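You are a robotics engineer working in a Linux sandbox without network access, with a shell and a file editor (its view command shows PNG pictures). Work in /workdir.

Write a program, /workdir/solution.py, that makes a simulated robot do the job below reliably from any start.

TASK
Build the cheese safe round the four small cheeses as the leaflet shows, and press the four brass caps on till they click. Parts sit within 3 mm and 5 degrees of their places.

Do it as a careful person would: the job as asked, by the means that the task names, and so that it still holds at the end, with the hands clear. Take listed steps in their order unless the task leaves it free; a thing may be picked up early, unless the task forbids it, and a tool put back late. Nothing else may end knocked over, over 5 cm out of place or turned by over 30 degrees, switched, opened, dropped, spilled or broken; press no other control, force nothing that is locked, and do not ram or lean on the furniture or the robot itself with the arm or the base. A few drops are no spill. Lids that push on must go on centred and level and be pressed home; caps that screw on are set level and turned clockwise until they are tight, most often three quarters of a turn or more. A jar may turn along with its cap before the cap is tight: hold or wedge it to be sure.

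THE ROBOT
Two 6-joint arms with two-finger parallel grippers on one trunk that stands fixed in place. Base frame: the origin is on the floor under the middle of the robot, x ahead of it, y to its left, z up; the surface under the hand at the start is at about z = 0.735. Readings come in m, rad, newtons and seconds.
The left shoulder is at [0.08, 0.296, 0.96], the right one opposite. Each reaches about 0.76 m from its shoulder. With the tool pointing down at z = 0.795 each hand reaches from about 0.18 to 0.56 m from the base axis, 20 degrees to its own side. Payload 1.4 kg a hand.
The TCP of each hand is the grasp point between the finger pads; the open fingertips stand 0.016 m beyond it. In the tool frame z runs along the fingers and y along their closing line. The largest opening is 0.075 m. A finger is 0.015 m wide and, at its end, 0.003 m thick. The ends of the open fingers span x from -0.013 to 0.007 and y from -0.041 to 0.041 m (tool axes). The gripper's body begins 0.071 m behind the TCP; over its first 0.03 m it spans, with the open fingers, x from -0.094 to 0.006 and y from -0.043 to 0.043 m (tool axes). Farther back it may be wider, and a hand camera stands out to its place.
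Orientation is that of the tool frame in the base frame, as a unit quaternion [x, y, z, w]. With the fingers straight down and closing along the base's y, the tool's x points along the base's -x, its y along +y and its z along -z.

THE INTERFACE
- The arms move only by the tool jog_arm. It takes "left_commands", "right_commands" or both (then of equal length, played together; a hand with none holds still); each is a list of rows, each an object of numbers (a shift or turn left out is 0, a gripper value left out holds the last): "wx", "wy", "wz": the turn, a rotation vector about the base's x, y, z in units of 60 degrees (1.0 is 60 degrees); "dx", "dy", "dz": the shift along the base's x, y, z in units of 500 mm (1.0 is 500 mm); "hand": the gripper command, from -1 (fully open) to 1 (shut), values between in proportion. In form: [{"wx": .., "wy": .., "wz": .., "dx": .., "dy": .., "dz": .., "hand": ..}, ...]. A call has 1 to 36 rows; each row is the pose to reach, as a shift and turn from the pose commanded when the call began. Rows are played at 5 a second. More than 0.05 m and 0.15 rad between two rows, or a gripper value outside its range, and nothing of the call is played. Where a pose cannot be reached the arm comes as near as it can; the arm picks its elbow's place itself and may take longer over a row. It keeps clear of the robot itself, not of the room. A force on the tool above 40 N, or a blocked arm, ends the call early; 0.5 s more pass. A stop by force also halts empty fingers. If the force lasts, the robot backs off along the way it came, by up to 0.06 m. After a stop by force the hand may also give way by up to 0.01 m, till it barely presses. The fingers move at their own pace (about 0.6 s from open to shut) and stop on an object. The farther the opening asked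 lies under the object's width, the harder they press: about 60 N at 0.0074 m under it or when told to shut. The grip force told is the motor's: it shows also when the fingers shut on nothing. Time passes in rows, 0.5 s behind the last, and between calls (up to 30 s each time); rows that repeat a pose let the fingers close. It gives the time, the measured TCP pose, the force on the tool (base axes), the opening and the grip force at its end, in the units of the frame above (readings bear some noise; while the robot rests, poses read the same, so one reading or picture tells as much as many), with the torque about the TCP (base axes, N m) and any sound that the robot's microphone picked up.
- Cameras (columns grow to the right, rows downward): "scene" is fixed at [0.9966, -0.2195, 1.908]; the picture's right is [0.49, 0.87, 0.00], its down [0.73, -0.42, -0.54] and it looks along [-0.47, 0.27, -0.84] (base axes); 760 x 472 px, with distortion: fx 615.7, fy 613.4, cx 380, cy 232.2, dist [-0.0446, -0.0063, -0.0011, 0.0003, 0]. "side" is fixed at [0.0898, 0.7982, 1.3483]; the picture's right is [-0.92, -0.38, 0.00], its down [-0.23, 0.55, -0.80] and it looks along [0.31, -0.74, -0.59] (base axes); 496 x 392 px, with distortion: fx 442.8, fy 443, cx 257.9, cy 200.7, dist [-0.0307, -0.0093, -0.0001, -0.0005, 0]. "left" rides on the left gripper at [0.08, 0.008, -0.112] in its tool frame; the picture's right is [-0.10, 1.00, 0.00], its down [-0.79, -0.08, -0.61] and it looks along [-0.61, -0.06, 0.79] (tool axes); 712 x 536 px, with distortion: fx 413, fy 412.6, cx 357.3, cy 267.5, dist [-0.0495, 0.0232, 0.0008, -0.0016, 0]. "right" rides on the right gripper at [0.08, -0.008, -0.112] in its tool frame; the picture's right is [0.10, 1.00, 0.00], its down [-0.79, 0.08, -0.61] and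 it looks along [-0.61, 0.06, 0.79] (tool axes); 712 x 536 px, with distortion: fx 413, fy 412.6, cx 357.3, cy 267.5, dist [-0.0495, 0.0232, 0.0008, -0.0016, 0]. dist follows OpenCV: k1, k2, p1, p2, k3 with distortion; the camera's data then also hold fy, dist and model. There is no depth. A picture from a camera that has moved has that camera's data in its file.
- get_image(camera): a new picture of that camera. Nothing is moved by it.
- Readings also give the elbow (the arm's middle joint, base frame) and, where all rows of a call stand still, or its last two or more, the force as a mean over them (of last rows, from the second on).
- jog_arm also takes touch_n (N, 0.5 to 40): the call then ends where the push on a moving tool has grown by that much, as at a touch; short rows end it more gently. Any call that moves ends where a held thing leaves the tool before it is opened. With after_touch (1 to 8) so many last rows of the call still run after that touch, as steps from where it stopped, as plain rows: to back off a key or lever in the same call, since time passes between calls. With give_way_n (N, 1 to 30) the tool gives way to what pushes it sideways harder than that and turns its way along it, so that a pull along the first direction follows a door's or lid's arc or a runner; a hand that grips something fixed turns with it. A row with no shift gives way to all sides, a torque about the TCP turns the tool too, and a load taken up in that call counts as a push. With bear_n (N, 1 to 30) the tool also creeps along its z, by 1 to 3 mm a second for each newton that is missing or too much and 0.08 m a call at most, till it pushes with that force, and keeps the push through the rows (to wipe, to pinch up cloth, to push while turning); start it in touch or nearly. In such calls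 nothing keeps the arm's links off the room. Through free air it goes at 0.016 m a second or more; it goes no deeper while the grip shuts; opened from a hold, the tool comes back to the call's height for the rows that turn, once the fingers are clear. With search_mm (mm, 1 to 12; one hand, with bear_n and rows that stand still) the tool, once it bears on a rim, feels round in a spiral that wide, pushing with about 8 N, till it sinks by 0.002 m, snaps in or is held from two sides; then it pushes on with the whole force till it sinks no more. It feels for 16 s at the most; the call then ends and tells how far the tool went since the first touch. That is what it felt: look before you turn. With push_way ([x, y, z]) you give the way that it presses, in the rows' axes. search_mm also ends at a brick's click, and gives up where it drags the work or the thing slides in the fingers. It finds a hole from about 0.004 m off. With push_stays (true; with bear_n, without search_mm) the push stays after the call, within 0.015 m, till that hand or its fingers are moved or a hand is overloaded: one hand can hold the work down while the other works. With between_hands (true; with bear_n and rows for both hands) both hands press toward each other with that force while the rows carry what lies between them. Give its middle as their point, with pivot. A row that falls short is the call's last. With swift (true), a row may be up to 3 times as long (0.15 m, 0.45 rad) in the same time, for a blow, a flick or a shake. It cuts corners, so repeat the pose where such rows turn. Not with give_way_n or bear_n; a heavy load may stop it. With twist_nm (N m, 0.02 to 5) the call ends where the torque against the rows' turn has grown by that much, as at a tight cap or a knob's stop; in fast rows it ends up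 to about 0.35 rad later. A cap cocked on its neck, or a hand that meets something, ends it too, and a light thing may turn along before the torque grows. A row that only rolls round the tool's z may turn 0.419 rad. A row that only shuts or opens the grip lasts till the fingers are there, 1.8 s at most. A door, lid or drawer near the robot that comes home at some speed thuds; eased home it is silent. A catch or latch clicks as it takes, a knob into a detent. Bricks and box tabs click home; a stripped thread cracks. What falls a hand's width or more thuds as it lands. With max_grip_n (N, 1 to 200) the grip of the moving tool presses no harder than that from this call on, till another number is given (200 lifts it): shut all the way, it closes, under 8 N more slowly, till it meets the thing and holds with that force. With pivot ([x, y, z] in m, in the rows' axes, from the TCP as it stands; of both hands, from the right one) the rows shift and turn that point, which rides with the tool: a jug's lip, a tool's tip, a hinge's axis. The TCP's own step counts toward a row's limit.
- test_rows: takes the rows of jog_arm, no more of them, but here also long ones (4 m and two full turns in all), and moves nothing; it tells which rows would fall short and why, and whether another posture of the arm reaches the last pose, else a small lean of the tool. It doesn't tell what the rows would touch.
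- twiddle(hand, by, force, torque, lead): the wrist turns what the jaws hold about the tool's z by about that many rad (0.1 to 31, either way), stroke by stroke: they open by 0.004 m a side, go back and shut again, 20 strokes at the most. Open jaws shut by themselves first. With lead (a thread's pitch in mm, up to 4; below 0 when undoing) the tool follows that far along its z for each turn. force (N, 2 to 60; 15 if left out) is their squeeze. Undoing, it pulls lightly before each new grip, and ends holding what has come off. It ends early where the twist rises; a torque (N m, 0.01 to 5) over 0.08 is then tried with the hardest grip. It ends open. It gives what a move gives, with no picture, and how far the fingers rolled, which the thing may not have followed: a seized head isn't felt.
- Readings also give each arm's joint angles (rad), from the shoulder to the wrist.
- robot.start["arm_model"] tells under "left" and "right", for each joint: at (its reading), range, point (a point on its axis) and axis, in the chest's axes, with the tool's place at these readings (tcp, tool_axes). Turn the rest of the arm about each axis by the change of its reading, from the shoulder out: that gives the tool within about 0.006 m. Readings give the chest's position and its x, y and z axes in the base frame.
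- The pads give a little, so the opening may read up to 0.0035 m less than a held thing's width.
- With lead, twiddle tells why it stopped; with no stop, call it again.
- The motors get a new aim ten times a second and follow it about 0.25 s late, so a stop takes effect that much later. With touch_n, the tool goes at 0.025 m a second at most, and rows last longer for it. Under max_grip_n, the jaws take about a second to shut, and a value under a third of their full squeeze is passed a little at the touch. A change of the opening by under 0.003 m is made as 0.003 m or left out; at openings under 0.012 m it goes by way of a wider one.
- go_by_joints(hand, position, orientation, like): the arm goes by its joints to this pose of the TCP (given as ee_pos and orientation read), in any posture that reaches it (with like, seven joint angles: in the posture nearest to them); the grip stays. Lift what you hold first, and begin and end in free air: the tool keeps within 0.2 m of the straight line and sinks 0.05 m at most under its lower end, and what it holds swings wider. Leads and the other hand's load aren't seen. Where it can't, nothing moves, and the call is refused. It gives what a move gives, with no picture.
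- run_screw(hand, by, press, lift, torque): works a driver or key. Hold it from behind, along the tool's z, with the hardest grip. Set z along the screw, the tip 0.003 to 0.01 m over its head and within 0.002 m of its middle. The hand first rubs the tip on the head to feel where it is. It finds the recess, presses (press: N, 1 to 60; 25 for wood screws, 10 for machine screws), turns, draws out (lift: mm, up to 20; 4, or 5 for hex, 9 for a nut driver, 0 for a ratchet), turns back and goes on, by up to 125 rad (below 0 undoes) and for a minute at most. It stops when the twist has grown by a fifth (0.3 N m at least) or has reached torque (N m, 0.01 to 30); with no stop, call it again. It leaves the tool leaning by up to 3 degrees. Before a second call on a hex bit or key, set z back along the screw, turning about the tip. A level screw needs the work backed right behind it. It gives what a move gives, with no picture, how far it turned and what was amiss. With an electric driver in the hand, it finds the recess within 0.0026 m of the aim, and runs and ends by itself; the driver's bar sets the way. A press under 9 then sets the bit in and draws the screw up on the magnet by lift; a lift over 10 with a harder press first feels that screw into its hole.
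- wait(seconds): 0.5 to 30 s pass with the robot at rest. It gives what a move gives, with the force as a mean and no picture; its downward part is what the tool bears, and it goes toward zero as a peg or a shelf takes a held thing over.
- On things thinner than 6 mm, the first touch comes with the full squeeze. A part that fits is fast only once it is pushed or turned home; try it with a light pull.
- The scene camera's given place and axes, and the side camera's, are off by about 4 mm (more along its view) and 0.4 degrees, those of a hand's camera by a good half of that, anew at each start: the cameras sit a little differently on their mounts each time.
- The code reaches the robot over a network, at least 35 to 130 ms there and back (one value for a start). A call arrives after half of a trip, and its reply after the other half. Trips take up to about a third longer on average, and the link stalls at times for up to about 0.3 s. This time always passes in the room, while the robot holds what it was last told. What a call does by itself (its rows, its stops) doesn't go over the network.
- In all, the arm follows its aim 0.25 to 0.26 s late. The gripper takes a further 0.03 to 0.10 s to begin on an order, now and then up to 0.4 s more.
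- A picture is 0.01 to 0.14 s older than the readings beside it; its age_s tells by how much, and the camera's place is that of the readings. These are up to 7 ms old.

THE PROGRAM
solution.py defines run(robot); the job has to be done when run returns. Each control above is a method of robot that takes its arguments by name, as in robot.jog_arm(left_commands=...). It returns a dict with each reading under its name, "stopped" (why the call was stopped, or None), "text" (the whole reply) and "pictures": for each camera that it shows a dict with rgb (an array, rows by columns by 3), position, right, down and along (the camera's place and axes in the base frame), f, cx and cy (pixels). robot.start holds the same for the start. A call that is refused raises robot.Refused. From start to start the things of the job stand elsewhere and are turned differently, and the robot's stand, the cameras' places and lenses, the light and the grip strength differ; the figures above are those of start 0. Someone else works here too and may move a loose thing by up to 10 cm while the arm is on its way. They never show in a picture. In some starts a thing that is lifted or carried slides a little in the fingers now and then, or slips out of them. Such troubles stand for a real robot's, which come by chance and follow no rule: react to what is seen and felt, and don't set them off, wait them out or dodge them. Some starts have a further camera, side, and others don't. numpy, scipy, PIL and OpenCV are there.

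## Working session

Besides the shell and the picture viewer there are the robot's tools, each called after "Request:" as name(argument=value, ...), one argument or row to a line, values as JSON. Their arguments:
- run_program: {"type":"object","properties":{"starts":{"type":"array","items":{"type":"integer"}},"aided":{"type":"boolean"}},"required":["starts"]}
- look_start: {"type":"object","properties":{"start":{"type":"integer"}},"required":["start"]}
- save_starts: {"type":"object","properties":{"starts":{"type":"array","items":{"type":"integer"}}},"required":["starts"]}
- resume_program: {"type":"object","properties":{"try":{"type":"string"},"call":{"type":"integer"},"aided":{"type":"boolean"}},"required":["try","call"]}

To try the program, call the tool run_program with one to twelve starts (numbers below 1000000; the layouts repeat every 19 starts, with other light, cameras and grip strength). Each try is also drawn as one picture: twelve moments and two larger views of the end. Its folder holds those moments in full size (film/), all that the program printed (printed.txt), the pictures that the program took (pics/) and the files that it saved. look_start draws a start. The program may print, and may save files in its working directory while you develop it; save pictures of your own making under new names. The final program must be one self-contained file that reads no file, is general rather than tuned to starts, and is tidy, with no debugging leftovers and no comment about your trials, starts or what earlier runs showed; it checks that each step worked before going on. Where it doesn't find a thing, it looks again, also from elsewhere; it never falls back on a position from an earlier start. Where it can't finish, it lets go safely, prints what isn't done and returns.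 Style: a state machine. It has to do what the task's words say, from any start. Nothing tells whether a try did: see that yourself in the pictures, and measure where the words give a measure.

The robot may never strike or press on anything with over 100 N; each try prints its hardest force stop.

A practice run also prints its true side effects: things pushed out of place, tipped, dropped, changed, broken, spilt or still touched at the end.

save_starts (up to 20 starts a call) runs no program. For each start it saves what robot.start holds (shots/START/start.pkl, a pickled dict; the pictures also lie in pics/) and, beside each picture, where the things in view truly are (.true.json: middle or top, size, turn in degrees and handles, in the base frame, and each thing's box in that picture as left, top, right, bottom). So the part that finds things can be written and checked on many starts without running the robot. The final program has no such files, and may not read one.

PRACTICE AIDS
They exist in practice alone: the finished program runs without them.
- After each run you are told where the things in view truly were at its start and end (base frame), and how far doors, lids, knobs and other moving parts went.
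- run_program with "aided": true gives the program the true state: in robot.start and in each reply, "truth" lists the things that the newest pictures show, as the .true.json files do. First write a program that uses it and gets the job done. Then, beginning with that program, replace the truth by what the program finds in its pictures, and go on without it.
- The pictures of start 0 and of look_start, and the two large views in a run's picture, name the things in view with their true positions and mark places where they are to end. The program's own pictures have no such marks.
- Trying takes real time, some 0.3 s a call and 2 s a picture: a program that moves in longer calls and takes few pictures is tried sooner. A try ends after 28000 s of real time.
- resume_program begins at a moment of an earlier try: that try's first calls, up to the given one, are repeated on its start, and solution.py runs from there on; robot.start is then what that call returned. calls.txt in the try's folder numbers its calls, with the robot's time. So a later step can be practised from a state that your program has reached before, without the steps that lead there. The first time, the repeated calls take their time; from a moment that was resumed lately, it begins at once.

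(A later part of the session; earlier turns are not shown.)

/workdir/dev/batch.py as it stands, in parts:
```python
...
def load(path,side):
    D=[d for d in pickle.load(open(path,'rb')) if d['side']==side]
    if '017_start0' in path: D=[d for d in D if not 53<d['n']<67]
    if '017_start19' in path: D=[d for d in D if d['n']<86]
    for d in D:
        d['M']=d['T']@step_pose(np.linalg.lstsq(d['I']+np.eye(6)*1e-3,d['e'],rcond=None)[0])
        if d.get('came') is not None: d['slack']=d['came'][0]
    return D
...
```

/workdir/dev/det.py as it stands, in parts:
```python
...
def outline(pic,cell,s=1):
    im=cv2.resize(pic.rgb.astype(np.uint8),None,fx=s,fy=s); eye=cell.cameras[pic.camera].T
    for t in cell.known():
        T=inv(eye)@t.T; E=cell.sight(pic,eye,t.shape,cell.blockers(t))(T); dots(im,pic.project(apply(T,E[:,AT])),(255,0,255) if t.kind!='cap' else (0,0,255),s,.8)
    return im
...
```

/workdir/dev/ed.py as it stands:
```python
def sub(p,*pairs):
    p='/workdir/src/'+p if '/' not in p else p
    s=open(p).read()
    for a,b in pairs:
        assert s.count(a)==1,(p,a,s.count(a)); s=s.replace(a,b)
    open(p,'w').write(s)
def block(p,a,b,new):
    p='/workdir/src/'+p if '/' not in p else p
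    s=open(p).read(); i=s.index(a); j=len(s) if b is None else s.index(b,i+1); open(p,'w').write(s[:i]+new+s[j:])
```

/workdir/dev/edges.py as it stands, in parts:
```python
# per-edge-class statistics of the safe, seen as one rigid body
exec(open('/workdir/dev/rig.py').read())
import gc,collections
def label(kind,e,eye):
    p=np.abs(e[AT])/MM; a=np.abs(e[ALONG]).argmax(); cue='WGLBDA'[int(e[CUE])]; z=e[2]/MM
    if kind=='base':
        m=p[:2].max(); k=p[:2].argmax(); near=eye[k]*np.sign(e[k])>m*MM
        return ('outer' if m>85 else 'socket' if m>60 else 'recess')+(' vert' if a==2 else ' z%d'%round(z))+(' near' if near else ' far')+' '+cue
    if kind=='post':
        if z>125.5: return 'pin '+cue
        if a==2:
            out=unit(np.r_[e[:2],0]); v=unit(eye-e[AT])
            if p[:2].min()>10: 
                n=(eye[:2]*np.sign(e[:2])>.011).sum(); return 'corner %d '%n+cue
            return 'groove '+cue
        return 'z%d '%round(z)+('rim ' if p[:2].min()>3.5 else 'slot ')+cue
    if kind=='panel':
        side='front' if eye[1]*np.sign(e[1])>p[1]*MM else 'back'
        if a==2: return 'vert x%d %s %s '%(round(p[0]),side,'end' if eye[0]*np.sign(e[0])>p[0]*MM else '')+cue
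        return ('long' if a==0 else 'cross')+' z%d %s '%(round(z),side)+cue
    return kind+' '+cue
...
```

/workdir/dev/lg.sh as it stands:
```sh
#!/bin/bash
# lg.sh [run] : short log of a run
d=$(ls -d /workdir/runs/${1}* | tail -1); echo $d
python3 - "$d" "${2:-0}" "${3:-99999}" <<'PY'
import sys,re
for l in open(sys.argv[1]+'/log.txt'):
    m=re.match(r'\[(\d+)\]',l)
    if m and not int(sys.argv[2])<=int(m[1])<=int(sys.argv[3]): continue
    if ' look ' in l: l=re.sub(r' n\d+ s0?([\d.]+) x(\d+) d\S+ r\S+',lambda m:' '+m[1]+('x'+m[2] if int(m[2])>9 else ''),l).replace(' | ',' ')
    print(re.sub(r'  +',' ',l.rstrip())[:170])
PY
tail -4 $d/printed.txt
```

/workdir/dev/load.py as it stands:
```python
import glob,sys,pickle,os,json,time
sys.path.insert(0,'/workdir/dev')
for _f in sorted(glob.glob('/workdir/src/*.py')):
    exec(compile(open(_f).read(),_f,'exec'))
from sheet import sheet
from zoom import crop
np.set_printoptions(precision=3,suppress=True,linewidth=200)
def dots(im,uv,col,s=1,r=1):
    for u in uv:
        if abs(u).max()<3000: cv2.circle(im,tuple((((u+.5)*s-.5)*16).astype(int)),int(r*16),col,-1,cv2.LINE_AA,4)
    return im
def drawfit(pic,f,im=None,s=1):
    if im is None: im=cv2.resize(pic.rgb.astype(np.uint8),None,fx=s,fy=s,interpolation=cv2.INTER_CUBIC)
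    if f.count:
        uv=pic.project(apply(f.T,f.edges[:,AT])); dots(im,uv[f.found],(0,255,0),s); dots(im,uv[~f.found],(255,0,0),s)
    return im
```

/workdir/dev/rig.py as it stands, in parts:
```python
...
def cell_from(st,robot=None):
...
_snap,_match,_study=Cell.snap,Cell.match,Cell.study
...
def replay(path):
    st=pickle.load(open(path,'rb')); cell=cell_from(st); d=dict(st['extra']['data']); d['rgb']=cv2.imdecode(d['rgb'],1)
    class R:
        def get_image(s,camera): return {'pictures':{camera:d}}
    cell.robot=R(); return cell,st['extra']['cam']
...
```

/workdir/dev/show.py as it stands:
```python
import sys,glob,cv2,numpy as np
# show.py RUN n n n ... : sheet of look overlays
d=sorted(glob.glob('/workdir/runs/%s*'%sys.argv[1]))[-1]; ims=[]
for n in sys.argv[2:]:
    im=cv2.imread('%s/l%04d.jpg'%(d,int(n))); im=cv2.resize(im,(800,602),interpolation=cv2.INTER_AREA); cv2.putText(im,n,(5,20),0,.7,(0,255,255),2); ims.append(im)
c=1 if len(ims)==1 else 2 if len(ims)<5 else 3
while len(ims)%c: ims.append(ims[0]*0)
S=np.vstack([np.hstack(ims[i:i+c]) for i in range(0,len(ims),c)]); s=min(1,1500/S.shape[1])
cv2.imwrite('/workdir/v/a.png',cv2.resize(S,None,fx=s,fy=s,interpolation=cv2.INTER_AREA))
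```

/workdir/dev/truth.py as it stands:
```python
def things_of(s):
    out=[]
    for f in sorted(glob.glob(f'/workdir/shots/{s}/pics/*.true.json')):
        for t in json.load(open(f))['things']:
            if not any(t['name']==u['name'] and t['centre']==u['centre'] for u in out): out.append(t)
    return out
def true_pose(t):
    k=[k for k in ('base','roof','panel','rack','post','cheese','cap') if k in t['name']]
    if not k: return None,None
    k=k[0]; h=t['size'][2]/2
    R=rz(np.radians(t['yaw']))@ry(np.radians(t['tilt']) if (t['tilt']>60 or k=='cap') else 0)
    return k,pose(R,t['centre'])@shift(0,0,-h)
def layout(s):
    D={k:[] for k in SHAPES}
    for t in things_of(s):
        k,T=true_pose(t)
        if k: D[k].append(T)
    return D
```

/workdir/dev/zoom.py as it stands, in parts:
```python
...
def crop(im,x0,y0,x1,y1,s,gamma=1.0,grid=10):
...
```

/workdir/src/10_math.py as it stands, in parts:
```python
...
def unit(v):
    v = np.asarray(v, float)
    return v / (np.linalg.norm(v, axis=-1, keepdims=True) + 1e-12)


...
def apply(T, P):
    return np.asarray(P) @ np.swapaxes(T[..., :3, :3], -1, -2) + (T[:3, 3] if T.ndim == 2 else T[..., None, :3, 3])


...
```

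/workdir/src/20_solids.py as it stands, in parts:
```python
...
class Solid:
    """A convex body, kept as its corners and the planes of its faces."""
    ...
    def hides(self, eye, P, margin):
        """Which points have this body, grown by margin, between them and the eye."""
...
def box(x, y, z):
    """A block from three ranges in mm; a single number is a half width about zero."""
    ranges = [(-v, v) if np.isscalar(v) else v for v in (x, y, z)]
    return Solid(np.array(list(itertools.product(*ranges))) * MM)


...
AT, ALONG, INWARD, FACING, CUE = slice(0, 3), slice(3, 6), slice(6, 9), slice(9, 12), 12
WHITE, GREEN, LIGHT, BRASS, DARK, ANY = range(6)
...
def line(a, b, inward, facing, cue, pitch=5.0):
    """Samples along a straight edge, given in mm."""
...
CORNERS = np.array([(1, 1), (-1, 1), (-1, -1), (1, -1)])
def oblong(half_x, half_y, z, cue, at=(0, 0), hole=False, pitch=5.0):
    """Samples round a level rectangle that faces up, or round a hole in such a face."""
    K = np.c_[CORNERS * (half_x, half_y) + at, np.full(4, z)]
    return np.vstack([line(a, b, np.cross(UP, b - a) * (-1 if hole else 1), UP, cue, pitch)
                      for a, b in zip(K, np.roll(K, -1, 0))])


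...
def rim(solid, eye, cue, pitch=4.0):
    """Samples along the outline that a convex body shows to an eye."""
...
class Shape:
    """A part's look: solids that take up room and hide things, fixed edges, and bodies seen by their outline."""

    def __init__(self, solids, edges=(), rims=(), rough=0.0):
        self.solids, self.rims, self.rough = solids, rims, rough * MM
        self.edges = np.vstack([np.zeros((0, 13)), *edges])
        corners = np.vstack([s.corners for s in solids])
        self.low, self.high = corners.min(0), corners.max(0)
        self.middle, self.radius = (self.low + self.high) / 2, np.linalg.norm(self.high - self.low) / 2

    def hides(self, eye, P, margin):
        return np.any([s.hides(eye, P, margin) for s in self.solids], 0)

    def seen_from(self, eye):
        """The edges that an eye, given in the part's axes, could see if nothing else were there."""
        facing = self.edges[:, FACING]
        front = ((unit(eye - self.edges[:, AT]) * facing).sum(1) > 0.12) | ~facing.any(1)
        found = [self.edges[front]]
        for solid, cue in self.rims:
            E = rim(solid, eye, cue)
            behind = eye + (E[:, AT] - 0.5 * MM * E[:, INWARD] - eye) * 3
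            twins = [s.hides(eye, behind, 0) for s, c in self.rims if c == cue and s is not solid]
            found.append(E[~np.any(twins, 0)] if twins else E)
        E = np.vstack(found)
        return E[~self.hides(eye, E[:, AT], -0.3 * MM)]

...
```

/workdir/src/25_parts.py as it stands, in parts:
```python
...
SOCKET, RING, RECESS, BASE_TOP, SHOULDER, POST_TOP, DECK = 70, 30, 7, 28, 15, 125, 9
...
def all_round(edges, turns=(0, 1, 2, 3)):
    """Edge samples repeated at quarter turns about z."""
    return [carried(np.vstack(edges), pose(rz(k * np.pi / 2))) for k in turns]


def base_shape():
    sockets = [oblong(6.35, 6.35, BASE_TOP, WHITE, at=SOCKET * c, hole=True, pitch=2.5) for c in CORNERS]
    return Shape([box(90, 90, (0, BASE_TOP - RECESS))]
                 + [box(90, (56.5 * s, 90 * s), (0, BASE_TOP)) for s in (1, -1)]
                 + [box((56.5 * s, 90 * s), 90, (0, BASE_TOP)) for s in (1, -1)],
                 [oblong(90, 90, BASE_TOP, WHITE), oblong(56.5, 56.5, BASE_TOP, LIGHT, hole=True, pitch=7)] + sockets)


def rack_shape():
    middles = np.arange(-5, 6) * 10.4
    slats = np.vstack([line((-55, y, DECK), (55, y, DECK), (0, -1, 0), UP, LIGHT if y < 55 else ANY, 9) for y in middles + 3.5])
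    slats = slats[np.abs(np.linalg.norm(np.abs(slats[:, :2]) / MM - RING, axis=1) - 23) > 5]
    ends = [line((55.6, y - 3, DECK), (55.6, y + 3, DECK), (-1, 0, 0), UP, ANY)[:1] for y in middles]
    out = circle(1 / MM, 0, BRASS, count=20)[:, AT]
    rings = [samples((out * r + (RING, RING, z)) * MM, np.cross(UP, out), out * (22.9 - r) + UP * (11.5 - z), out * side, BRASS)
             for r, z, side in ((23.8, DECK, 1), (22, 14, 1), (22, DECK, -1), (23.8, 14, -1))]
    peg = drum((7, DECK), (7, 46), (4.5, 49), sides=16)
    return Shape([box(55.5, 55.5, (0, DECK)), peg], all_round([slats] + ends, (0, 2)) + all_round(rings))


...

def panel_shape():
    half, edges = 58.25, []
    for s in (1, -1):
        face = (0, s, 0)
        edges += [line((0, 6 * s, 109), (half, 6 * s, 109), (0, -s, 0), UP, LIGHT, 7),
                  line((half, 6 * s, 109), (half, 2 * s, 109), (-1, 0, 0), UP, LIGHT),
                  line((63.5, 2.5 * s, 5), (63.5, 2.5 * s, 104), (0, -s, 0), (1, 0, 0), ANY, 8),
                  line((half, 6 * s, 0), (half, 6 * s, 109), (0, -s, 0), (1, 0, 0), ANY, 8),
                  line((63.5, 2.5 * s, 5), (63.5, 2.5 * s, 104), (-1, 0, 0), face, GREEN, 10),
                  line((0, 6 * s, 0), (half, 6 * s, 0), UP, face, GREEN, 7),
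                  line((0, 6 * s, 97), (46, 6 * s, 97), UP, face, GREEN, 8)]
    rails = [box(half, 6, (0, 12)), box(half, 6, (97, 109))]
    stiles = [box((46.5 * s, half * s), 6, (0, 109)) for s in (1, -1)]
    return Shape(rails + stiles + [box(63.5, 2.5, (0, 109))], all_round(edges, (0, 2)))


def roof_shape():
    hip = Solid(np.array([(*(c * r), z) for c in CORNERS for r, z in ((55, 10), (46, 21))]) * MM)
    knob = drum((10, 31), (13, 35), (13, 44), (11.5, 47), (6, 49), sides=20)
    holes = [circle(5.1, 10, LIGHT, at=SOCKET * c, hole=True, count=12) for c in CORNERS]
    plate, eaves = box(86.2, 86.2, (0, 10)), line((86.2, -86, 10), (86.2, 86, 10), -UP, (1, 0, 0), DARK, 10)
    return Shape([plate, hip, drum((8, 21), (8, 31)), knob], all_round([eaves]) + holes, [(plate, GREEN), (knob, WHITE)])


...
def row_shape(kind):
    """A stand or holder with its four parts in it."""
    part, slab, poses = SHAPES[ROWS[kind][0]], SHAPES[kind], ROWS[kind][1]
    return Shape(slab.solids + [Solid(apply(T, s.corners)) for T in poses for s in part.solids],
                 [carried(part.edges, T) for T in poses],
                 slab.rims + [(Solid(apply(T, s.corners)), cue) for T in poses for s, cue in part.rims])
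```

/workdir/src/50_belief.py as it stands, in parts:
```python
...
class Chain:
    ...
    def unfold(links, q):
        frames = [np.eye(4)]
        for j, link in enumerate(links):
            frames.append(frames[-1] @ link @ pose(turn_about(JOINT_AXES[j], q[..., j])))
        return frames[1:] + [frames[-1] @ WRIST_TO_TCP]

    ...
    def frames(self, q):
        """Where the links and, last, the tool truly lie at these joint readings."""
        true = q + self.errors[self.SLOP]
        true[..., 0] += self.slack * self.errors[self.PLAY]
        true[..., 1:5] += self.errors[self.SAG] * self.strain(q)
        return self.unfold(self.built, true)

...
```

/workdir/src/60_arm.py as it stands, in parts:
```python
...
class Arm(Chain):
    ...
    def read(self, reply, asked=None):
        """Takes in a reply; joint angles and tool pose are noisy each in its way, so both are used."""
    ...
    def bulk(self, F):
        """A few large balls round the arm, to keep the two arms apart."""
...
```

```bash
cd /workdir; dev/lg.sh 022_start10 398 420 | cut -c1-150; sed -n '405,410p' runs/022_start10/calls.txt | cut -c1-260; grep -n "move\|TROUBLE" runs/022_start1/log.txt | cut -c1-170 | head -12; python3 dev/show.py 022_start10 $(ls runs/022_start10/l040*.jpg | tail -2 | sed 's/.*l0*\([0-9]*\).jpg/\1/')
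```

```text
/workdir/runs/022_start10
[398] look right 0.2s roof0 .97 base0 .81 post1 .93 panel3 .89 post3 .93
[398] offset [ 0.71 -0.34 0.11 -0.4 -0.48 0.27] [0.98 0.85 0.82 0.32 0.4 0.58]
[399] look left 0.1s panel0 .65 panel3 .97 post2 .95x11 post3 .90 post1 .90
[399] offset [-0.01 -0.98 -0.47 -0.2 -0.29 -0.02] [0.4 0.44 0.17 0.2 0.18 0.18]
[399] == choose
[399] move panel left 0.7 [0.39 0.29 0.74] [0.37 0.05 0.76] Place tilt 30 30 [ 0. 0. 107.] 0.0
[399] == reach
[402] look left 0.1s base0 1.00 panel1 .95 panel2 .80 post0 .93
[402] reach True 0.029458774319610394 0.0032165684385165355
[402] == grasp
[404] look left 0.2s panel2 .72 panel1 .57 base0 .98 post2 .81x16
[408] grasp miss [ 0.79 1.48 -0.14] opening 11.0 57.6
[409] TROUBLE stopped on the way: stopped in row 7 (left hand): the held thing left the tool; the commanded pose is now the measured one
[409] == recover
TROUBLE 409 stopped on the way: stopped in row 7 (left hand): the held thing left the tool; the commanded pose is now the measured one
409 1186 119
405 827.8 s jog_arm
406 830.0 s jog_arm
407 832.2 s jog_arm
408 834.0 s jog_arm
409 836.0 s jog_arm
61:[25] move rack right 0.1 [ 0.5  -0.15  0.74] [0.43 0.04 0.76] Place tilt 1 1 [ 0.  0. 38.] 0.0
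93:[57] move cheese left 0.4 [0.28 0.15 0.74] [0.46 0.07 0.77] Place tilt 1 2 [ 0.  0. 24.] 0.0
128:[86] move cheese left 0.4 [0.26 0.09 0.74] [0.4  0.01 0.77] Place tilt 5 2 [ 0.  0. 24.] 0.0
163:[118] move cheese right 0.5 [0.26 0.02 0.74] [0.4  0.07 0.77] Place tilt 1 2 [ 0.  0. 24.] 0.0
198:[150] move cheese right 0.5 [ 0.26 -0.05  0.74] [0.46 0.01 0.77] Place tilt 2 2 [ 0.  0. 24.] 0.0
210:[164] TROUBLE stopped on the way: left hand out of reach, approached as far as the arm can
215:[170] TROUBLE stopped on the way: left hand out of reach, approached as far as the arm can
252:[205] TROUBLE stuck
289:[241] TROUBLE stuck
326:[277] TROUBLE stuck
363:[310] TROUBLE stuck
```

View /workdir/v/a.png

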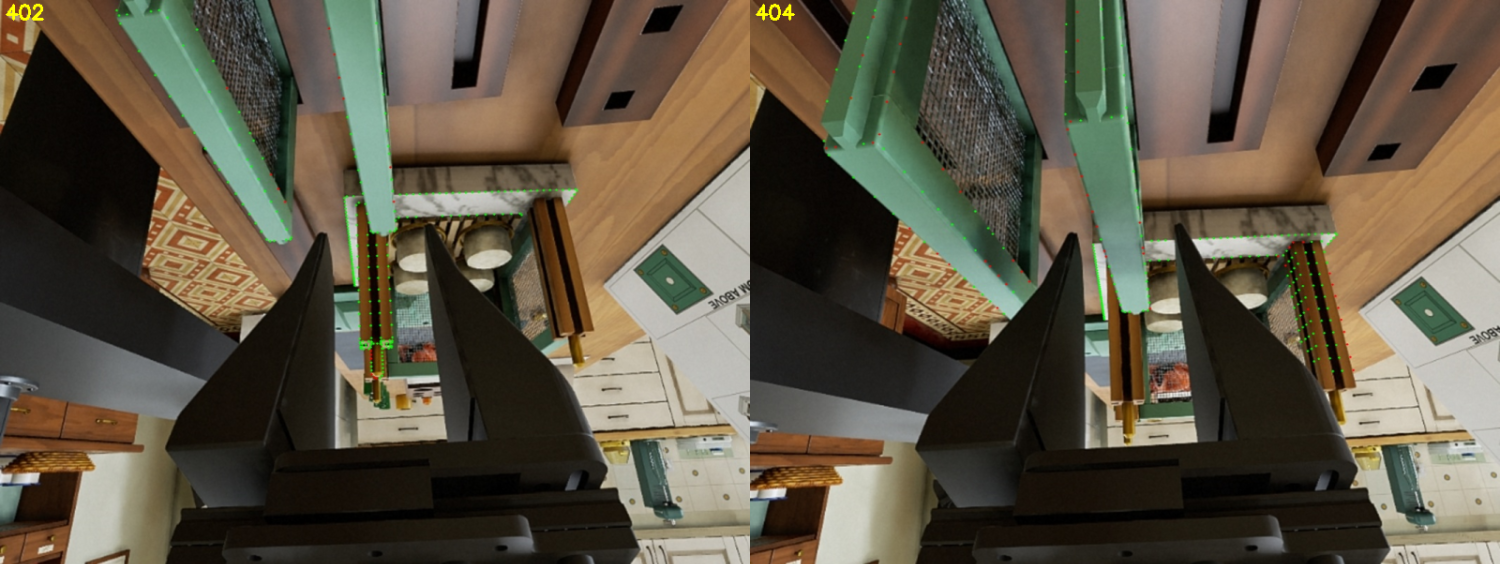

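```bash
cd /workdir; cat > dev/t5.py <<'E'
exec(open('/workdir/dev/rig.py').read())
cell,cam=replay('runs/022_start10/s0404.pkl'); im=_snap(cell,cam).rgb.astype(np.uint8)
a=crop(im,60,70,160,180,6,0.9,0); b=crop(im,290,40,390,150,6,0.9,0)
cv2.imwrite('v/a.png',np.hstack([a,b])[:,:,::-1])
E
OMP_NUM_THREADS=1 python3 dev/t5.py; dev/lg.sh 022_start1/ 150 206 | grep -v "look\|offset" | cut -c1-150;  dev/lg.sh 022_start1/ 200 206 | grep "look\|offset" | cut -c1-150; python3 dev/show.py 022_start1/ 204 205; cp v/a.png v/b.png; OMP_NUM_THREADS=1 python3 dev/t5.py
```

```text
/workdir/runs/022_start1/solution.pyTraceback (most recent call last):
  File "<stdin>", line 2, in <module>
NotADirectoryError: [Errno 20] Not a directory: '/workdir/runs/022_start1/solution.py/log.txt'
tail: cannot open '/workdir/runs/022_start1/solution.py/printed.txt' for reading: Not a directory
Traceback (most recent call last):
  File "<stdin>", line 2, in <module>
NotADirectoryError: [Errno 20] Not a directory: '/workdir/runs/022_start1/solution.py/log.txt'
tail: cannot open '/workdir/runs/022_start1/solution.py/printed.txt' for reading: Not a directory
[ WARN:0@0.007] global loadsave.cpp:275 findDecoder imread_('/workdir/runs/022_start1/solution.py/l0204.jpg'): can't open/read file: check file path/integrity
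Traceback (most recent call last):
  File "/workdir/dev/show.py", line 5, in <module>
    im=cv2.imread('%s/l%04d.jpg'%(d,int(n))); im=cv2.resize(im,(800,602),interpolation=cv2.INTER_AREA); cv2.putText(im,n,(5,20),0,.7,(0,255,255),2); ims.append(im)
                                                 ~~~~~~~~~~^^^^^^^^^^^^^^^^^^^^^^^^^^^^^^^^^^^^^^^^^^^
cv2.error: OpenCV(4.12.0) /io/opencv/modules/imgproc/src/resize.cpp:4208: error: (-215:Assertion failed) !ssize.empty() in function 'resize'
```

View /workdir/v/a.png

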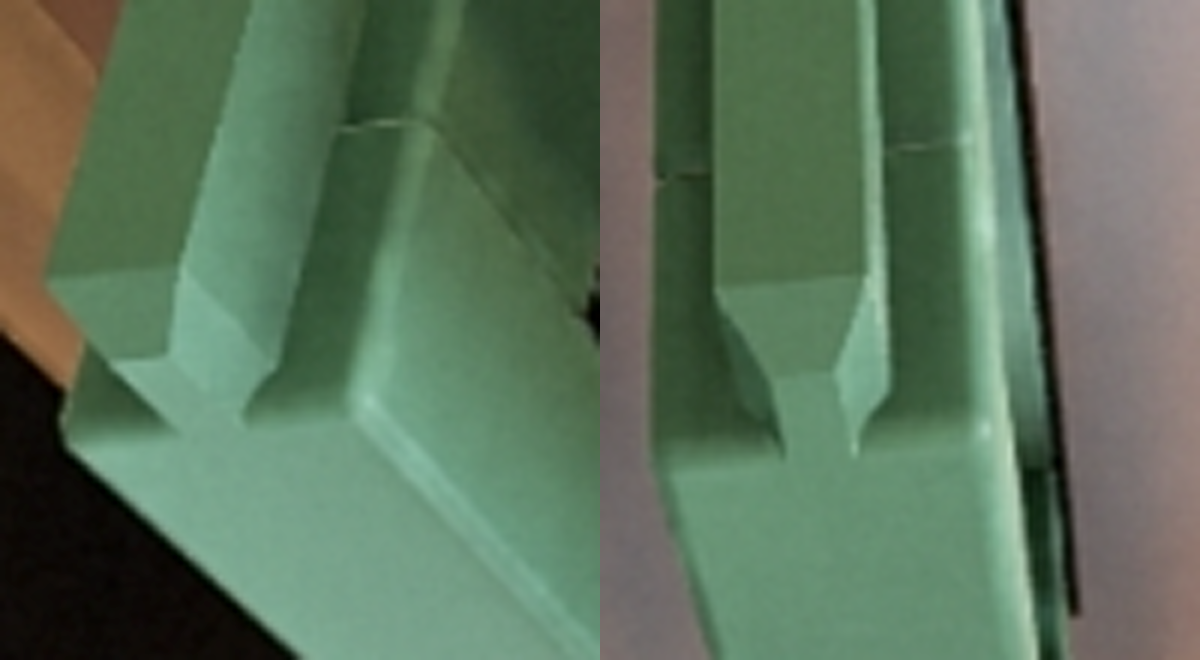

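```bash
cd /workdir; sed -i 's|^d=.*|d=/workdir/runs/$1; [ -d $d ] \|\| d=$(ls -d /workdir/runs/${1}* \| tail -1); echo $d|' dev/lg.sh; sed -i "s|^d=sorted(glob.glob('/workdir/runs/%s\*'%sys.argv\[1\]))\[-1\]|d=sorted(glob.glob('/workdir/runs/%s*'%sys.argv[1]),key=lambda s:(s.endswith(sys.argv[1]),s))[-1]|" dev/show.py; dev/lg.sh 022_start1 150 206 | grep -v "look\|offset" | cut -c1-150;  dev/lg.sh 022_start1 200 206 | grep "look\|offset" | cut -c1-150; python3 dev/show.py 022_start1 204 205
```

```text
/workdir/runs/022_start1
[150] == choose
[150] move cheese right 0.5 [ 0.26 -0.05 0.74] [0.46 0.01 0.77] Place tilt 2 2 [ 0. 0. 24.] 0.0
[150] == reach
[153] reach True 1.8380157764057847 1.002393381057808
[153] == grasp
[157] grasp miss [0.48 0.77 2. ] opening 39.300000000000004 5.3
[159] in hand [ 0.42 -0.21 2.24 -0.03 -0.49 -0.25]
[159] == carry
[164] TROUBLE stopped on the way: left hand out of reach, approached as far as the arm can
[164] == recover
[165] == carry
[170] TROUBLE stopped on the way: left hand out of reach, approached as far as the arm can
[170] == recover
[171] == carry
[176] == lower
[182] miss [ 3.03 5.12 0.13 0.25 -1.34 -1.03]
[188] miss [ 2.94 5.14 0.13 0.32 -1.39 -1.16]
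[194] miss [ 2.83 5.2 0.12 0.34 -1.42 -1.36]
[200] miss [ 2.82 5.27 0.12 0.37 -1.45 -1.49]
[201] nod [-2.43 3.19 17.98 -0.23 0.22 -1.46] [-1.6 -0.5 1.1]
[201] == press_home
[202] press [-2.49 3.21 17.98 -0.24 0.23 -1.47] [-0.9 -1.6 -0.1]
[205] TROUBLE stuck
[205] == recover
[206] == carry
TROUBLE 241 stuck
TROUBLE 277 stuck
TROUBLE 310 stuck
310 591 74
[200] look right 0.1s base0 1.00 roof0 .78 rack0 .83 cheese2 .90
[200] offset [-2.43 3.19 17.98 -0.23 0.22 -1.46] [0.15 0.18 0.25 0.35 0.37 1.23]
[204] look left 0.1s base0 .99 post0 .91 rack0 .75 cheese2 .81
[204] offset [-2.5 3.35 17.97 -0.48 0.09 -1.49] [0.37 0.53 0.5 1.01 0.58 1.28]
[205] look right 0.1s base0 1.00 roof0 .76 rack0 .80 cheese2 .88
[205] offset [-2.44 3.26 18.08 -0.17 0.17 -1.51] [0.23 0.32 0.43 0.67 0.48 1.22]
```

View /workdir/v/a.png

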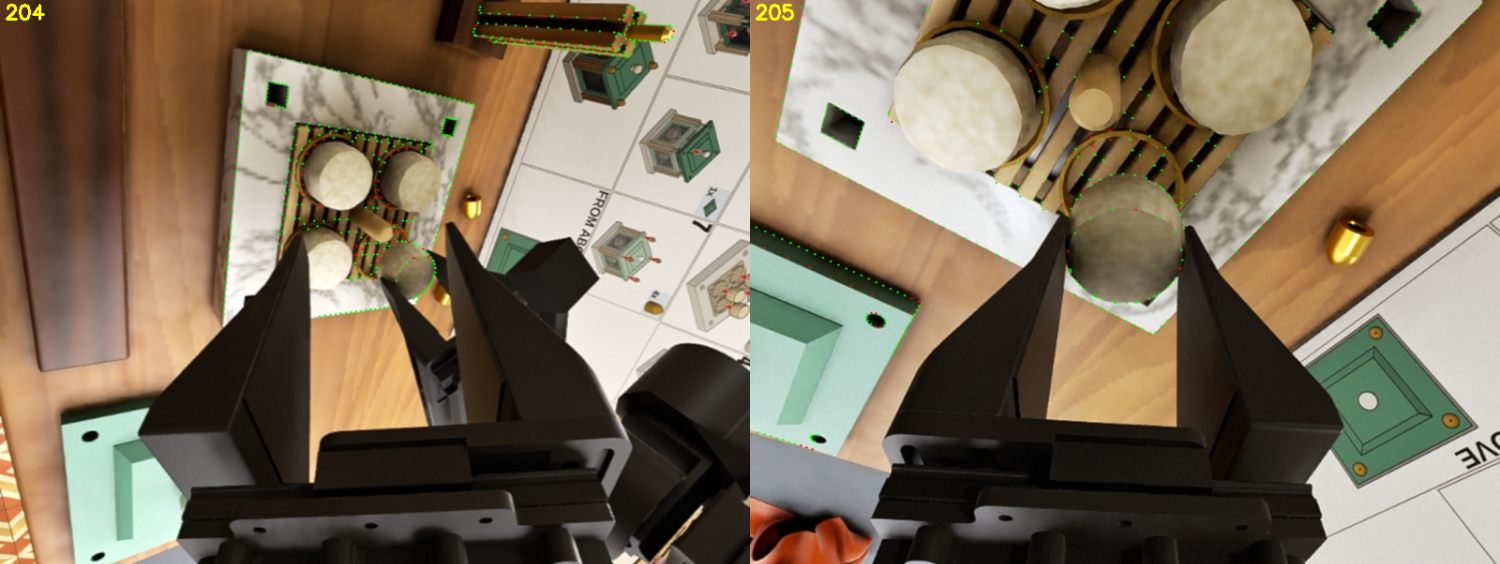

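```bash
cd /workdir; cat > dev/t5.py <<'E'
exec(open('/workdir/dev/rig.py').read())
def gapinfo(cell):
    L,R=cell.left,cell.right; out=[]
    for FL,FR in ((L.frames(L.q),R.frames(R.q)),(L.unfold(L.drawn,L.q),R.unfold(R.drawn,R.q))):
        a,b=L.bulk(FL),R.bulk(FR); D=np.linalg.norm(a[:,None,:3]-b[:,:3],axis=-1)-a[:,3:]-b[:,3]; i,j=np.unravel_index(D.argmin(),D.shape); out.append((round(D.min()/MM),int(i),int(j)))
    return out
for f in ('b0164','b0170','b0176','b0202'):
    print(f,gapinfo(cell_from(pickle.load(open('runs/022_start1/%s.pkl'%f,'rb')))))
allg=[]
for f in glob.glob('runs/022_start*/b0*.pkl'):
    c=cell_from(pickle.load(open(f,'rb'))); allg.append((gapinfo(c)[1],gapinfo(c)[0][0],f[5:]))
for g in sorted(allg)[:60:3]: print(g)
E
OMP_NUM_THREADS=1 python3 dev/t5.py; ls runs/022_start1 | grep -v "pkl\|jpg"
```

```text
b0164 [(30, 0, 6), (25, 0, 6)]
b0170 [(33, 0, 6), (28, 0, 6)]
b0176 [(32, 0, 6), (25, 0, 6)]
calls.txt
film
film.png
log.txt
pics
printed.txt
solution.pyTraceback (most recent call last):
  File "/workdir/dev/t5.py", line 8, in <module>
    print(f,gapinfo(cell_from(pickle.load(open('runs/022_start1/%s.pkl'%f,'rb')))))
                                          ~~~~^^^^^^^^^^^^^^^^^^^^^^^^^^^^^^^^^
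FileNotFoundError: [Errno 2] No such file or directory: 'runs/022_start1/b0202.pkl'
```

```bash
cd /workdir; sed -i "s/,'b0202')/,'b0201')/" dev/t5.py; OMP_NUM_THREADS=1 python3 dev/t5.py | tail -21; python3 - <<'E'
import cv2,glob
f=sorted(glob.glob('/workdir/runs/022_start1/film/*')); print(f)
im=cv2.imread(f[7]); print(im.shape); cv2.imwrite('/workdir/v/a.png',im)
E
```

```text
b0201 [(33, 0, 6), (25, 0, 6)]
((18, 0, 6), 25, '022_start1/b0278.pkl')
((20, 0, 6), 27, '022_start1/b0242.pkl')
((21, 0, 6), 28, '022_start1/b0273.pkl')
((23, 0, 6), 29, '022_start1/b0212.pkl')
((24, 3, 2), 24, '022_start0/b0511.pkl')
((25, 0, 6), 32, '022_start1/b0176.pkl')
((25, 2, 6), 31, '022_start1/b0165.pkl')
((25, 3, 6), 36, '022_start10/b0068.pkl')
((27, 3, 6), 39, '022_start10/b0053.pkl')
((30, 0, 42), 32, '022_start10/b0337.pkl')
((31, 0, 6), 39, '022_start10/b0101.pkl')
((31, 3, 0), 34, '022_start0/b0424.pkl')
((32, 3, 0), 33, '022_start10/b0153.pkl')
((33, 3, 0), 33, '022_start0/b0455.pkl')
((33, 6, 2), 37, '022_start0/b0296.pkl')
((35, 3, 0), 38, '022_start0/b0395.pkl')
((35, 6, 1), 33, '022_start10/b0184.pkl')
((36, 3, 0), 39, '022_start0/b0431.pkl')
((36, 47, 0), 42, '022_start0/b0426.pkl')
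((37, 3, 0), 38, '022_start0/b0107.pkl')
['/workdir/runs/022_start1/film/00_0s.png', '/workdir/runs/022_start1/film/01_14s.png', '/workdir/runs/022_start1/film/02_45s.png', '/workdir/runs/022_start1/film/03_72s.png', '/workdir/runs/022_start1/film/04_92s.png', '/workdir/runs/022_start1/film/05_113s.png', '/workdir/runs/022_start1/film/06_172s.png', '/workdir/runs/022_start1/film/07_212s.png', '/workdir/runs/022_start1/film/08_260s.png', '/workdir/runs/022_start1/film/09_312s.png', '/workdir/runs/022_start1/film/10_386s.png', '/workdir/runs/022_start1/film/11_435s.png']
(400, 640, 3)
```

View /workdir/v/a.png

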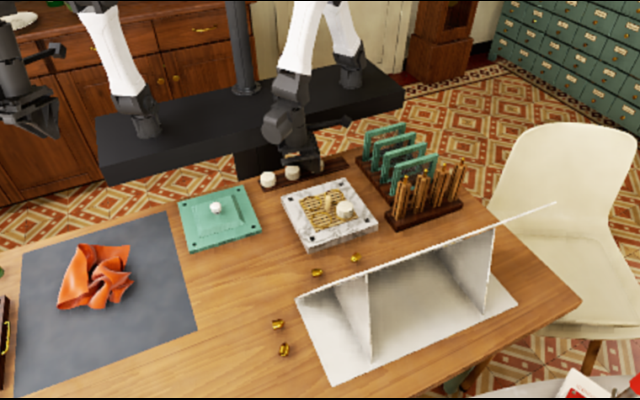

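```bash
cd /workdir; cat dev/ed.py; cat > /tmp/e.py <<'E'
exec(open('/workdir/dev/ed.py').read())
sub('src/20_solids.py',
('''    """A part's look: solids that take up room and hide things, fixed edges, and bodies seen by their outline."""

    def __init__(self, solids, edges=(), rims=(), rough=0.0):
        self.solids, self.rims, self.rough = solids, rims, rough * MM
''','''    """A part's look: solids that take up room and hide things, fixed edges, and bodies seen by their outline.
    An edge shows in green only where none of the painted solids lies behind it."""

    def __init__(self, solids, edges=(), rims=(), rough=0.0, painted=()):
        self.solids, self.rims, self.rough, self.painted = solids, rims, rough * MM, painted
'''),
('''        found = [self.edges[front]]
        for solid, cue in self.rims:
            E = rim(solid, eye, cue)
            behind = eye + (E[:, AT] - 0.5 * MM * E[:, INWARD] - eye) * 3
            twins = [s.hides(eye, behind, 0) for s, c in self.rims if c == cue and s is not solid]
            found.append(E[~np.any(twins, 0)] if twins else E)
        E = np.vstack(found)
''','''
        def backed(E, solids):
            behind = eye + (E[:, AT] - 0.5 * MM * E[:, INWARD] - eye) * 3
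            return np.any([np.zeros(len(E), bool)] + [s.hides(eye, behind, 0) for s in solids], 0)

        E = np.vstack([self.edges[front]] + [rim(solid, eye, cue) for solid, cue in self.rims])
        E[backed(E, self.painted), CUE] = ANY
'''))
block('src/25_parts.py','def base_shape','def rack_shape','''def base_shape():
    slab = box(90, 90, (0, BASE_TOP))
    sockets = [oblong(6.35, 6.35, BASE_TOP, WHITE, at=SOCKET * c, hole=True, pitch=2.5) for c in CORNERS]
    brim = line((90, -90, BASE_TOP), (90, 90, BASE_TOP), -UP, (1, 0, 0), DARK, 7)
    return Shape([box(90, 90, (0, BASE_TOP - RECESS))]
                 + [box(90, (56.5 * s, 90 * s), (0, BASE_TOP)) for s in (1, -1)]
                 + [box((56.5 * s, 90 * s), 90, (0, BASE_TOP)) for s in (1, -1)],
                 [oblong(56.5, 56.5, BASE_TOP, LIGHT, hole=True, pitch=7)] + sockets + all_round([brim]), [(slab, WHITE)])


''')
block('src/25_parts.py','def panel_shape','def roof_shape','''def panel_shape():
    half, tip, top, bar, edges = 58.25, 63.5, 109, 13, []
    pane = np.array([(half - bar, bar), (half - bar, top - bar), (bar - half, top - bar), (bar - half, bar)])
    for s in (1, -1):
        face, end, back = np.array([0, s, 0]), np.array([1, 0, 0]), (0, -s, 0)
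        edges += [line((0, 6 * s, top), (half, 6 * s, top), back, UP, GREEN, 7),
                  line((half, 6 * s, top), (half, 2 * s, top), -end, UP, GREEN),
                  line((0, 6 * s, 0), (half, 6 * s, 0), UP, face, GREEN, 7)]
        for x, y in ((half, 6 * s), (tip, 2.55 * s)):
            edges += [line((x, y, 5), (x, y, top - 5), *sides, GREEN, 11) for sides in ((back, end), (-end, face))]
    for a, b in zip(pane, np.roll(pane, -1, 0)):
        inward = unit([b[1] - a[1], 0, a[0] - b[0]])
        edges += [line((a[0], 6, a[1]), (b[0], 6, b[1]), inward, (0, 1, 0), GREEN, 8),
                  line((a[0], 0.5, a[1]), (b[0], 0.5, b[1]), (0, 1, 0), -inward, GREEN, 10)]
    bars = [box(half, 6, (0, bar)), box(half, 6, (top - bar, top))]
    bars += [box((a * s, b * s), thick, (0, top)) for s in (1, -1) for a, b, thick in ((half - bar, half, 6), (half, tip, 2.55))]
    return Shape(bars + [box(half, 0.2, (0, top))], all_round(edges, (0, 2)), painted=bars)


''')
sub('src/25_parts.py',('''                 slab.rims + [(Solid(apply(T, s.corners)), cue) for T in poses for s, cue in part.rims])''',
'''                 slab.rims + [(Solid(apply(T, s.corners)), cue) for T in poses for s, cue in part.rims],
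                 painted=[Solid(apply(T, s.corners)) for T in poses for s in part.painted])'''))
sub('dev/edges.py',("        if a==2: return 'vert x%d","        if p[0]<50 and 5<z<104: return 'pane %s y%d '%('side' if a==2 else 'top' if z>50 else 'low',round(p[1]))+cue\n        if a==2: return 'vert x%d"))
E
python3 /tmp/e.py; OMP_NUM_THREADS=1 python3 dev/edges.py | grep -v "^post"
```

```text
def sub(p,*pairs):
    p='/workdir/src/'+p if '/' not in p else p
    s=open(p).read()
    for a,b in pairs:
        assert s.count(a)==1,(p,a,s.count(a)); s=s.replace(a,b)
    open(p,'w').write(s)
def block(p,a,b,new):
    p='/workdir/src/'+p if '/' not in p else p
    s=open(p).read(); i=s.index(a); j=len(s) if b is None else s.index(b,i+1); open(p,'w').write(s[:i]+new+s[j:])
share [0.31 0.69 0.81 0.93] 77
base outer vert far W                      n  121 clear 0.83 found 0.68 bias -0.45 sd 0.54 mm
base outer vert near W                     n  148 clear 0.70 found 0.57 bias +0.27 sd 0.75 mm
base outer z0 near W                       n 1310 clear 0.99 found 0.73 bias +0.44 sd 0.56 mm
base outer z28 far W                       n 1581 clear 0.97 found 0.92 bias +0.16 sd 0.47 mm
base outer z28 near D                      n  737 clear 0.72 found 0.56 bias +0.36 sd 0.73 mm
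base recess z28 far L                      n   36 clear 0.81 found 0.61 bias +0.07 sd 0.72 mm
base recess z28 near L                     n  222 clear 1.00 found 0.80 bias +0.22 sd 0.53 mm
base socket z28 far W                      n   75 clear 1.00 found 1.00 bias +0.10 sd 0.12 mm
base socket z28 near W                     n   90 clear 1.00 found 0.92 bias +0.08 sd 0.27 mm
held panel cross z109 front A              n   35 clear 0.83 found 0.74 bias +0.03 sd 0.41 mm
held panel long z0 front G                 n  254 clear 0.91 found 0.70 bias +0.03 sd 0.92 mm
held panel long z109 back G                n   88 clear 0.64 found 0.55 bias -0.01 sd 0.58 mm
held panel long z109 front A               n  107 clear 0.93 found 0.71 bias -0.03 sd 0.78 mm
held panel pane low y0 A                   n  197 clear 0.99 found 0.65 bias -0.11 sd 0.88 mm
held panel pane low y1 A                   n   59 clear 1.00 found 0.53 bias -0.35 sd 1.21 mm
held panel pane low y6 A                   n  176 clear 0.96 found 0.52 bias -0.55 sd 0.87 mm
held panel pane side y0 A                  n  146 clear 0.95 found 0.59 bias -0.17 sd 0.87 mm
held panel pane side y1 A                  n   76 clear 0.93 found 0.64 bias -0.11 sd 0.88 mm
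held panel pane side y6 A                  n  170 clear 0.89 found 0.57 bias +0.03 sd 0.90 mm
held panel pane side y6 G                  n  134 clear 0.85 found 0.49 bias +0.49 sd 0.59 mm
held panel pane top y6 G                   n   84 clear 0.76 found 0.60 bias -0.04 sd 0.76 mm
held panel vert x58 front  A               n   80 clear 0.95 found 0.61 bias -0.52 sd 1.14 mm
held panel vert x58 front  G               n   43 clear 0.95 found 0.88 bias +0.20 sd 0.58 mm
held panel vert x58 front end A            n  286 clear 0.90 found 0.79 bias -0.00 sd 0.53 mm
held panel vert x64 back end G             n  139 clear 0.95 found 0.78 bias +0.09 sd 0.73 mm
held panel vert x64 front  G               n   80 clear 0.88 found 0.33 bias +0.83 sd 1.03 mm
held panel vert x64 front end A            n  276 clear 1.00 found 0.80 bias -0.00 sd 0.67 mm
own panel cross z109 back A                n   48 clear 1.00 found 0.92 bias +0.00 sd 0.10 mm
own panel cross z109 back G                n   50 clear 0.74 found 0.74 bias -0.03 sd 0.11 mm
own panel cross z109 front A               n   50 clear 1.00 found 0.90 bias -0.00 sd 0.15 mm
own panel long z109 back G                 n  247 clear 0.83 found 0.74 bias -0.01 sd 0.21 mm
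own panel long z109 front A                n  169 clear 1.00 found 0.85 bias -0.00 sd 0.20 mm
own panel vert x58 back end G              n   95 clear 1.00 found 0.94 bias +0.06 sd 0.13 mm
own panel vert x58 front end A             n   89 clear 0.97 found 0.74 bias +0.03 sd 0.21 mm
own panel vert x64 back end A              n   70 clear 0.96 found 0.70 bias -0.14 sd 0.17 mm
own panel vert x64 front end A             n   70 clear 0.99 found 0.76 bias -0.05 sd 0.22 mm
panel cross z109 back A                    n   38 clear 1.00 found 0.71 bias +0.06 sd 0.75 mm
panel cross z109 back G                    n  147 clear 0.98 found 0.59 bias +0.21 sd 0.76 mm
panel cross z109 front A                   n  177 clear 1.00 found 0.67 bias +0.18 sd 0.59 mm
panel long z0 front G                      n  279 clear 0.84 found 0.71 bias +0.09 sd 0.65 mm
panel long z109 back G                     n 1108 clear 0.95 found 0.84 bias +0.22 sd 0.50 mm
panel long z109 front A                    n 1127 clear 1.00 found 0.92 bias +0.05 sd 0.36 mm
panel pane low y0 A                        n  704 clear 0.97 found 0.49 bias -0.27 sd 1.42 mm
panel pane low y1 A                        n  218 clear 0.97 found 0.53 bias -0.25 sd 1.16 mm
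panel pane low y6 A                        n  502 clear 0.98 found 0.62 bias -0.43 sd 0.67 mm
panel pane side y0 A                       n  725 clear 0.98 found 0.48 bias -0.30 sd 1.29 mm
panel pane side y1 A                       n  302 clear 0.99 found 0.58 bias -0.04 sd 1.17 mm
panel pane side y6 A                       n  809 clear 0.97 found 0.58 bias +0.21 sd 1.02 mm
panel pane side y6 G                       n  298 clear 0.94 found 0.39 bias +0.79 sd 0.86 mm
panel pane top y6 A                        n  144 clear 0.99 found 0.89 bias -0.19 sd 0.38 mm
panel pane top y6 G                        n  664 clear 1.00 found 0.90 bias -0.14 sd 0.37 mm
panel vert x58 front  A                    n  304 clear 0.98 found 0.43 bias +0.79 sd 0.95 mm
panel vert x58 front  G                    n  109 clear 0.94 found 0.85 bias +0.30 sd 0.47 mm
panel vert x58 front end A                 n  195 clear 0.80 found 0.29 bias -0.69 sd 1.17 mm
panel vert x64 front  G                    n  137 clear 0.80 found 0.23 bias +1.10 sd 1.16 mm
```

```bash
cd /workdir; cat > /tmp/e.py <<'E'
exec(open('/workdir/dev/ed.py').read())
sub('src/25_parts.py',
('''    slab = box(90, 90, (0, BASE_TOP))
''','''    slab = Solid(np.array([(*(c * r), z) for c in CORNERS for r, z in ((89, 0), (90, 1.2), (90, 27.4), (89.4, BASE_TOP))]) * MM)
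'''),
('line((90, -90, BASE_TOP), (90, 90, BASE_TOP), -UP, (1, 0, 0), DARK, 7)','line((90, -90, 27.4), (90, 90, 27.4), -UP, (1, 0, 0), DARK, 12)'),
('''    half, tip, top, bar, edges = 58.25, 63.5, 109, 13, []
    pane = np.array([(half - bar, bar), (half - bar, top - bar), (bar - half, top - bar), (bar - half, bar)])
''','''    half, tip, top, edges = 58.25, 63.5, 109, []
    pane = np.array([(46, 6, 13), (46, 6, 96), (-46, 6, 96), (-46, 6, 13)])
'''),
('''    for a, b in zip(pane, np.roll(pane, -1, 0)):
        inward = unit([b[1] - a[1], 0, a[0] - b[0]])
        edges += [line((a[0], 6, a[1]), (b[0], 6, b[1]), inward, (0, 1, 0), GREEN, 8),
                  line((a[0], 0.5, a[1]), (b[0], 0.5, b[1]), (0, 1, 0), -inward, GREEN, 10)]
    bars = [box(half, 6, (0, bar)), box(half, 6, (top - bar, top))]
''','''    edges += [line(a, b, np.cross((0, 1, 0), b - a), (0, 1, 0), GREEN, 9) for a, b in zip(pane, np.roll(pane, -1, 0))]
    bars = [box(half, 6, (0, 13)), box(half, 6, (96, top))]
'''),('((half - bar, half, 6), (half, tip, 2.55))','((46, half, 6), (half, tip, 2.55))'))
E
python3 /tmp/e.py; OMP_NUM_THREADS=1 python3 dev/edges.py | grep -v "^post\|cross\|own\|socket"
```

```text
share [0.43 0.69 0.85 0.94] 77
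base outer vert far W                      n  113 clear 0.84 found 0.77 bias -0.40 sd 0.60 mm
base outer vert near W                     n  138 clear 0.71 found 0.57 bias +0.13 sd 0.76 mm
base outer z1 near W                       n 1247 clear 1.00 found 0.95 bias +0.17 sd 0.37 mm
base outer z27 far W                       n 1407 clear 0.98 found 0.94 bias +0.08 sd 0.35 mm
base outer z27 near D                      n  443 clear 0.74 found 0.63 bias +0.31 sd 0.59 mm
base outer z28 far W                       n  178 clear 1.00 found 0.98 bias +0.10 sd 0.26 mm
base recess z28 far L                      n   40 clear 0.75 found 0.65 bias +0.02 sd 0.55 mm
base recess z28 near L                     n  210 clear 1.00 found 0.50 bias +0.61 sd 0.40 mm
held panel long z0 front G                 n  255 clear 0.95 found 0.81 bias +0.10 sd 0.78 mm
held panel long z109 back G                n   88 clear 0.69 found 0.62 bias -0.04 sd 0.43 mm
held panel long z109 front A               n  108 clear 0.94 found 0.74 bias -0.03 sd 0.61 mm
held panel pane low y6 A                   n  160 clear 0.98 found 0.56 bias -0.44 sd 0.85 mm
held panel pane side y6 A                  n  153 clear 0.93 found 0.70 bias +0.10 sd 0.71 mm
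held panel pane side y6 G                  n  122 clear 0.95 found 0.55 bias +0.36 sd 0.57 mm
held panel pane top y6 G                   n   74 clear 0.85 found 0.64 bias +0.01 sd 0.88 mm
held panel vert x58 front  A               n   80 clear 0.99 found 0.20 bias -1.22 sd 0.98 mm
held panel vert x58 front  G               n   44 clear 0.93 found 0.91 bias -0.02 sd 0.36 mm
held panel vert x58 front end A            n  286 clear 0.94 found 0.84 bias -0.00 sd 0.52 mm
held panel vert x64 back end G             n  139 clear 0.96 found 0.82 bias +0.12 sd 0.63 mm
held panel vert x64 front  G               n   80 clear 0.95 found 0.69 bias +0.11 sd 0.92 mm
held panel vert x64 front end A            n  278 clear 0.99 found 0.83 bias -0.00 sd 0.64 mm
panel long z0 front G                      n  267 clear 0.82 found 0.71 bias +0.18 sd 0.56 mm
panel long z109 back G                     n 1108 clear 0.95 found 0.84 bias +0.22 sd 0.49 mm
panel long z109 front A                    n 1127 clear 1.00 found 0.92 bias +0.06 sd 0.36 mm
panel pane low y6 A                        n  447 clear 0.98 found 0.56 bias -0.56 sd 0.75 mm
panel pane side y6 A                       n  732 clear 0.98 found 0.58 bias -0.02 sd 1.03 mm
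panel pane side y6 G                       n  267 clear 0.96 found 0.58 bias +0.39 sd 0.72 mm
panel pane top y6 A                        n  139 clear 0.98 found 0.90 bias -0.15 sd 0.45 mm
panel pane top y6 G                        n  592 clear 1.00 found 0.90 bias -0.13 sd 0.36 mm
panel vert x58 front  A                    n  301 clear 0.98 found 0.43 bias +0.78 sd 0.98 mm
panel vert x58 front  G                    n  101 clear 0.95 found 0.90 bias +0.39 sd 0.55 mm
panel vert x58 front end A                 n  196 clear 0.81 found 0.18 bias -0.79 sd 1.20 mm
panel vert x64 front  G                    n  135 clear 0.80 found 0.30 bias +0.88 sd 1.19 mm
```

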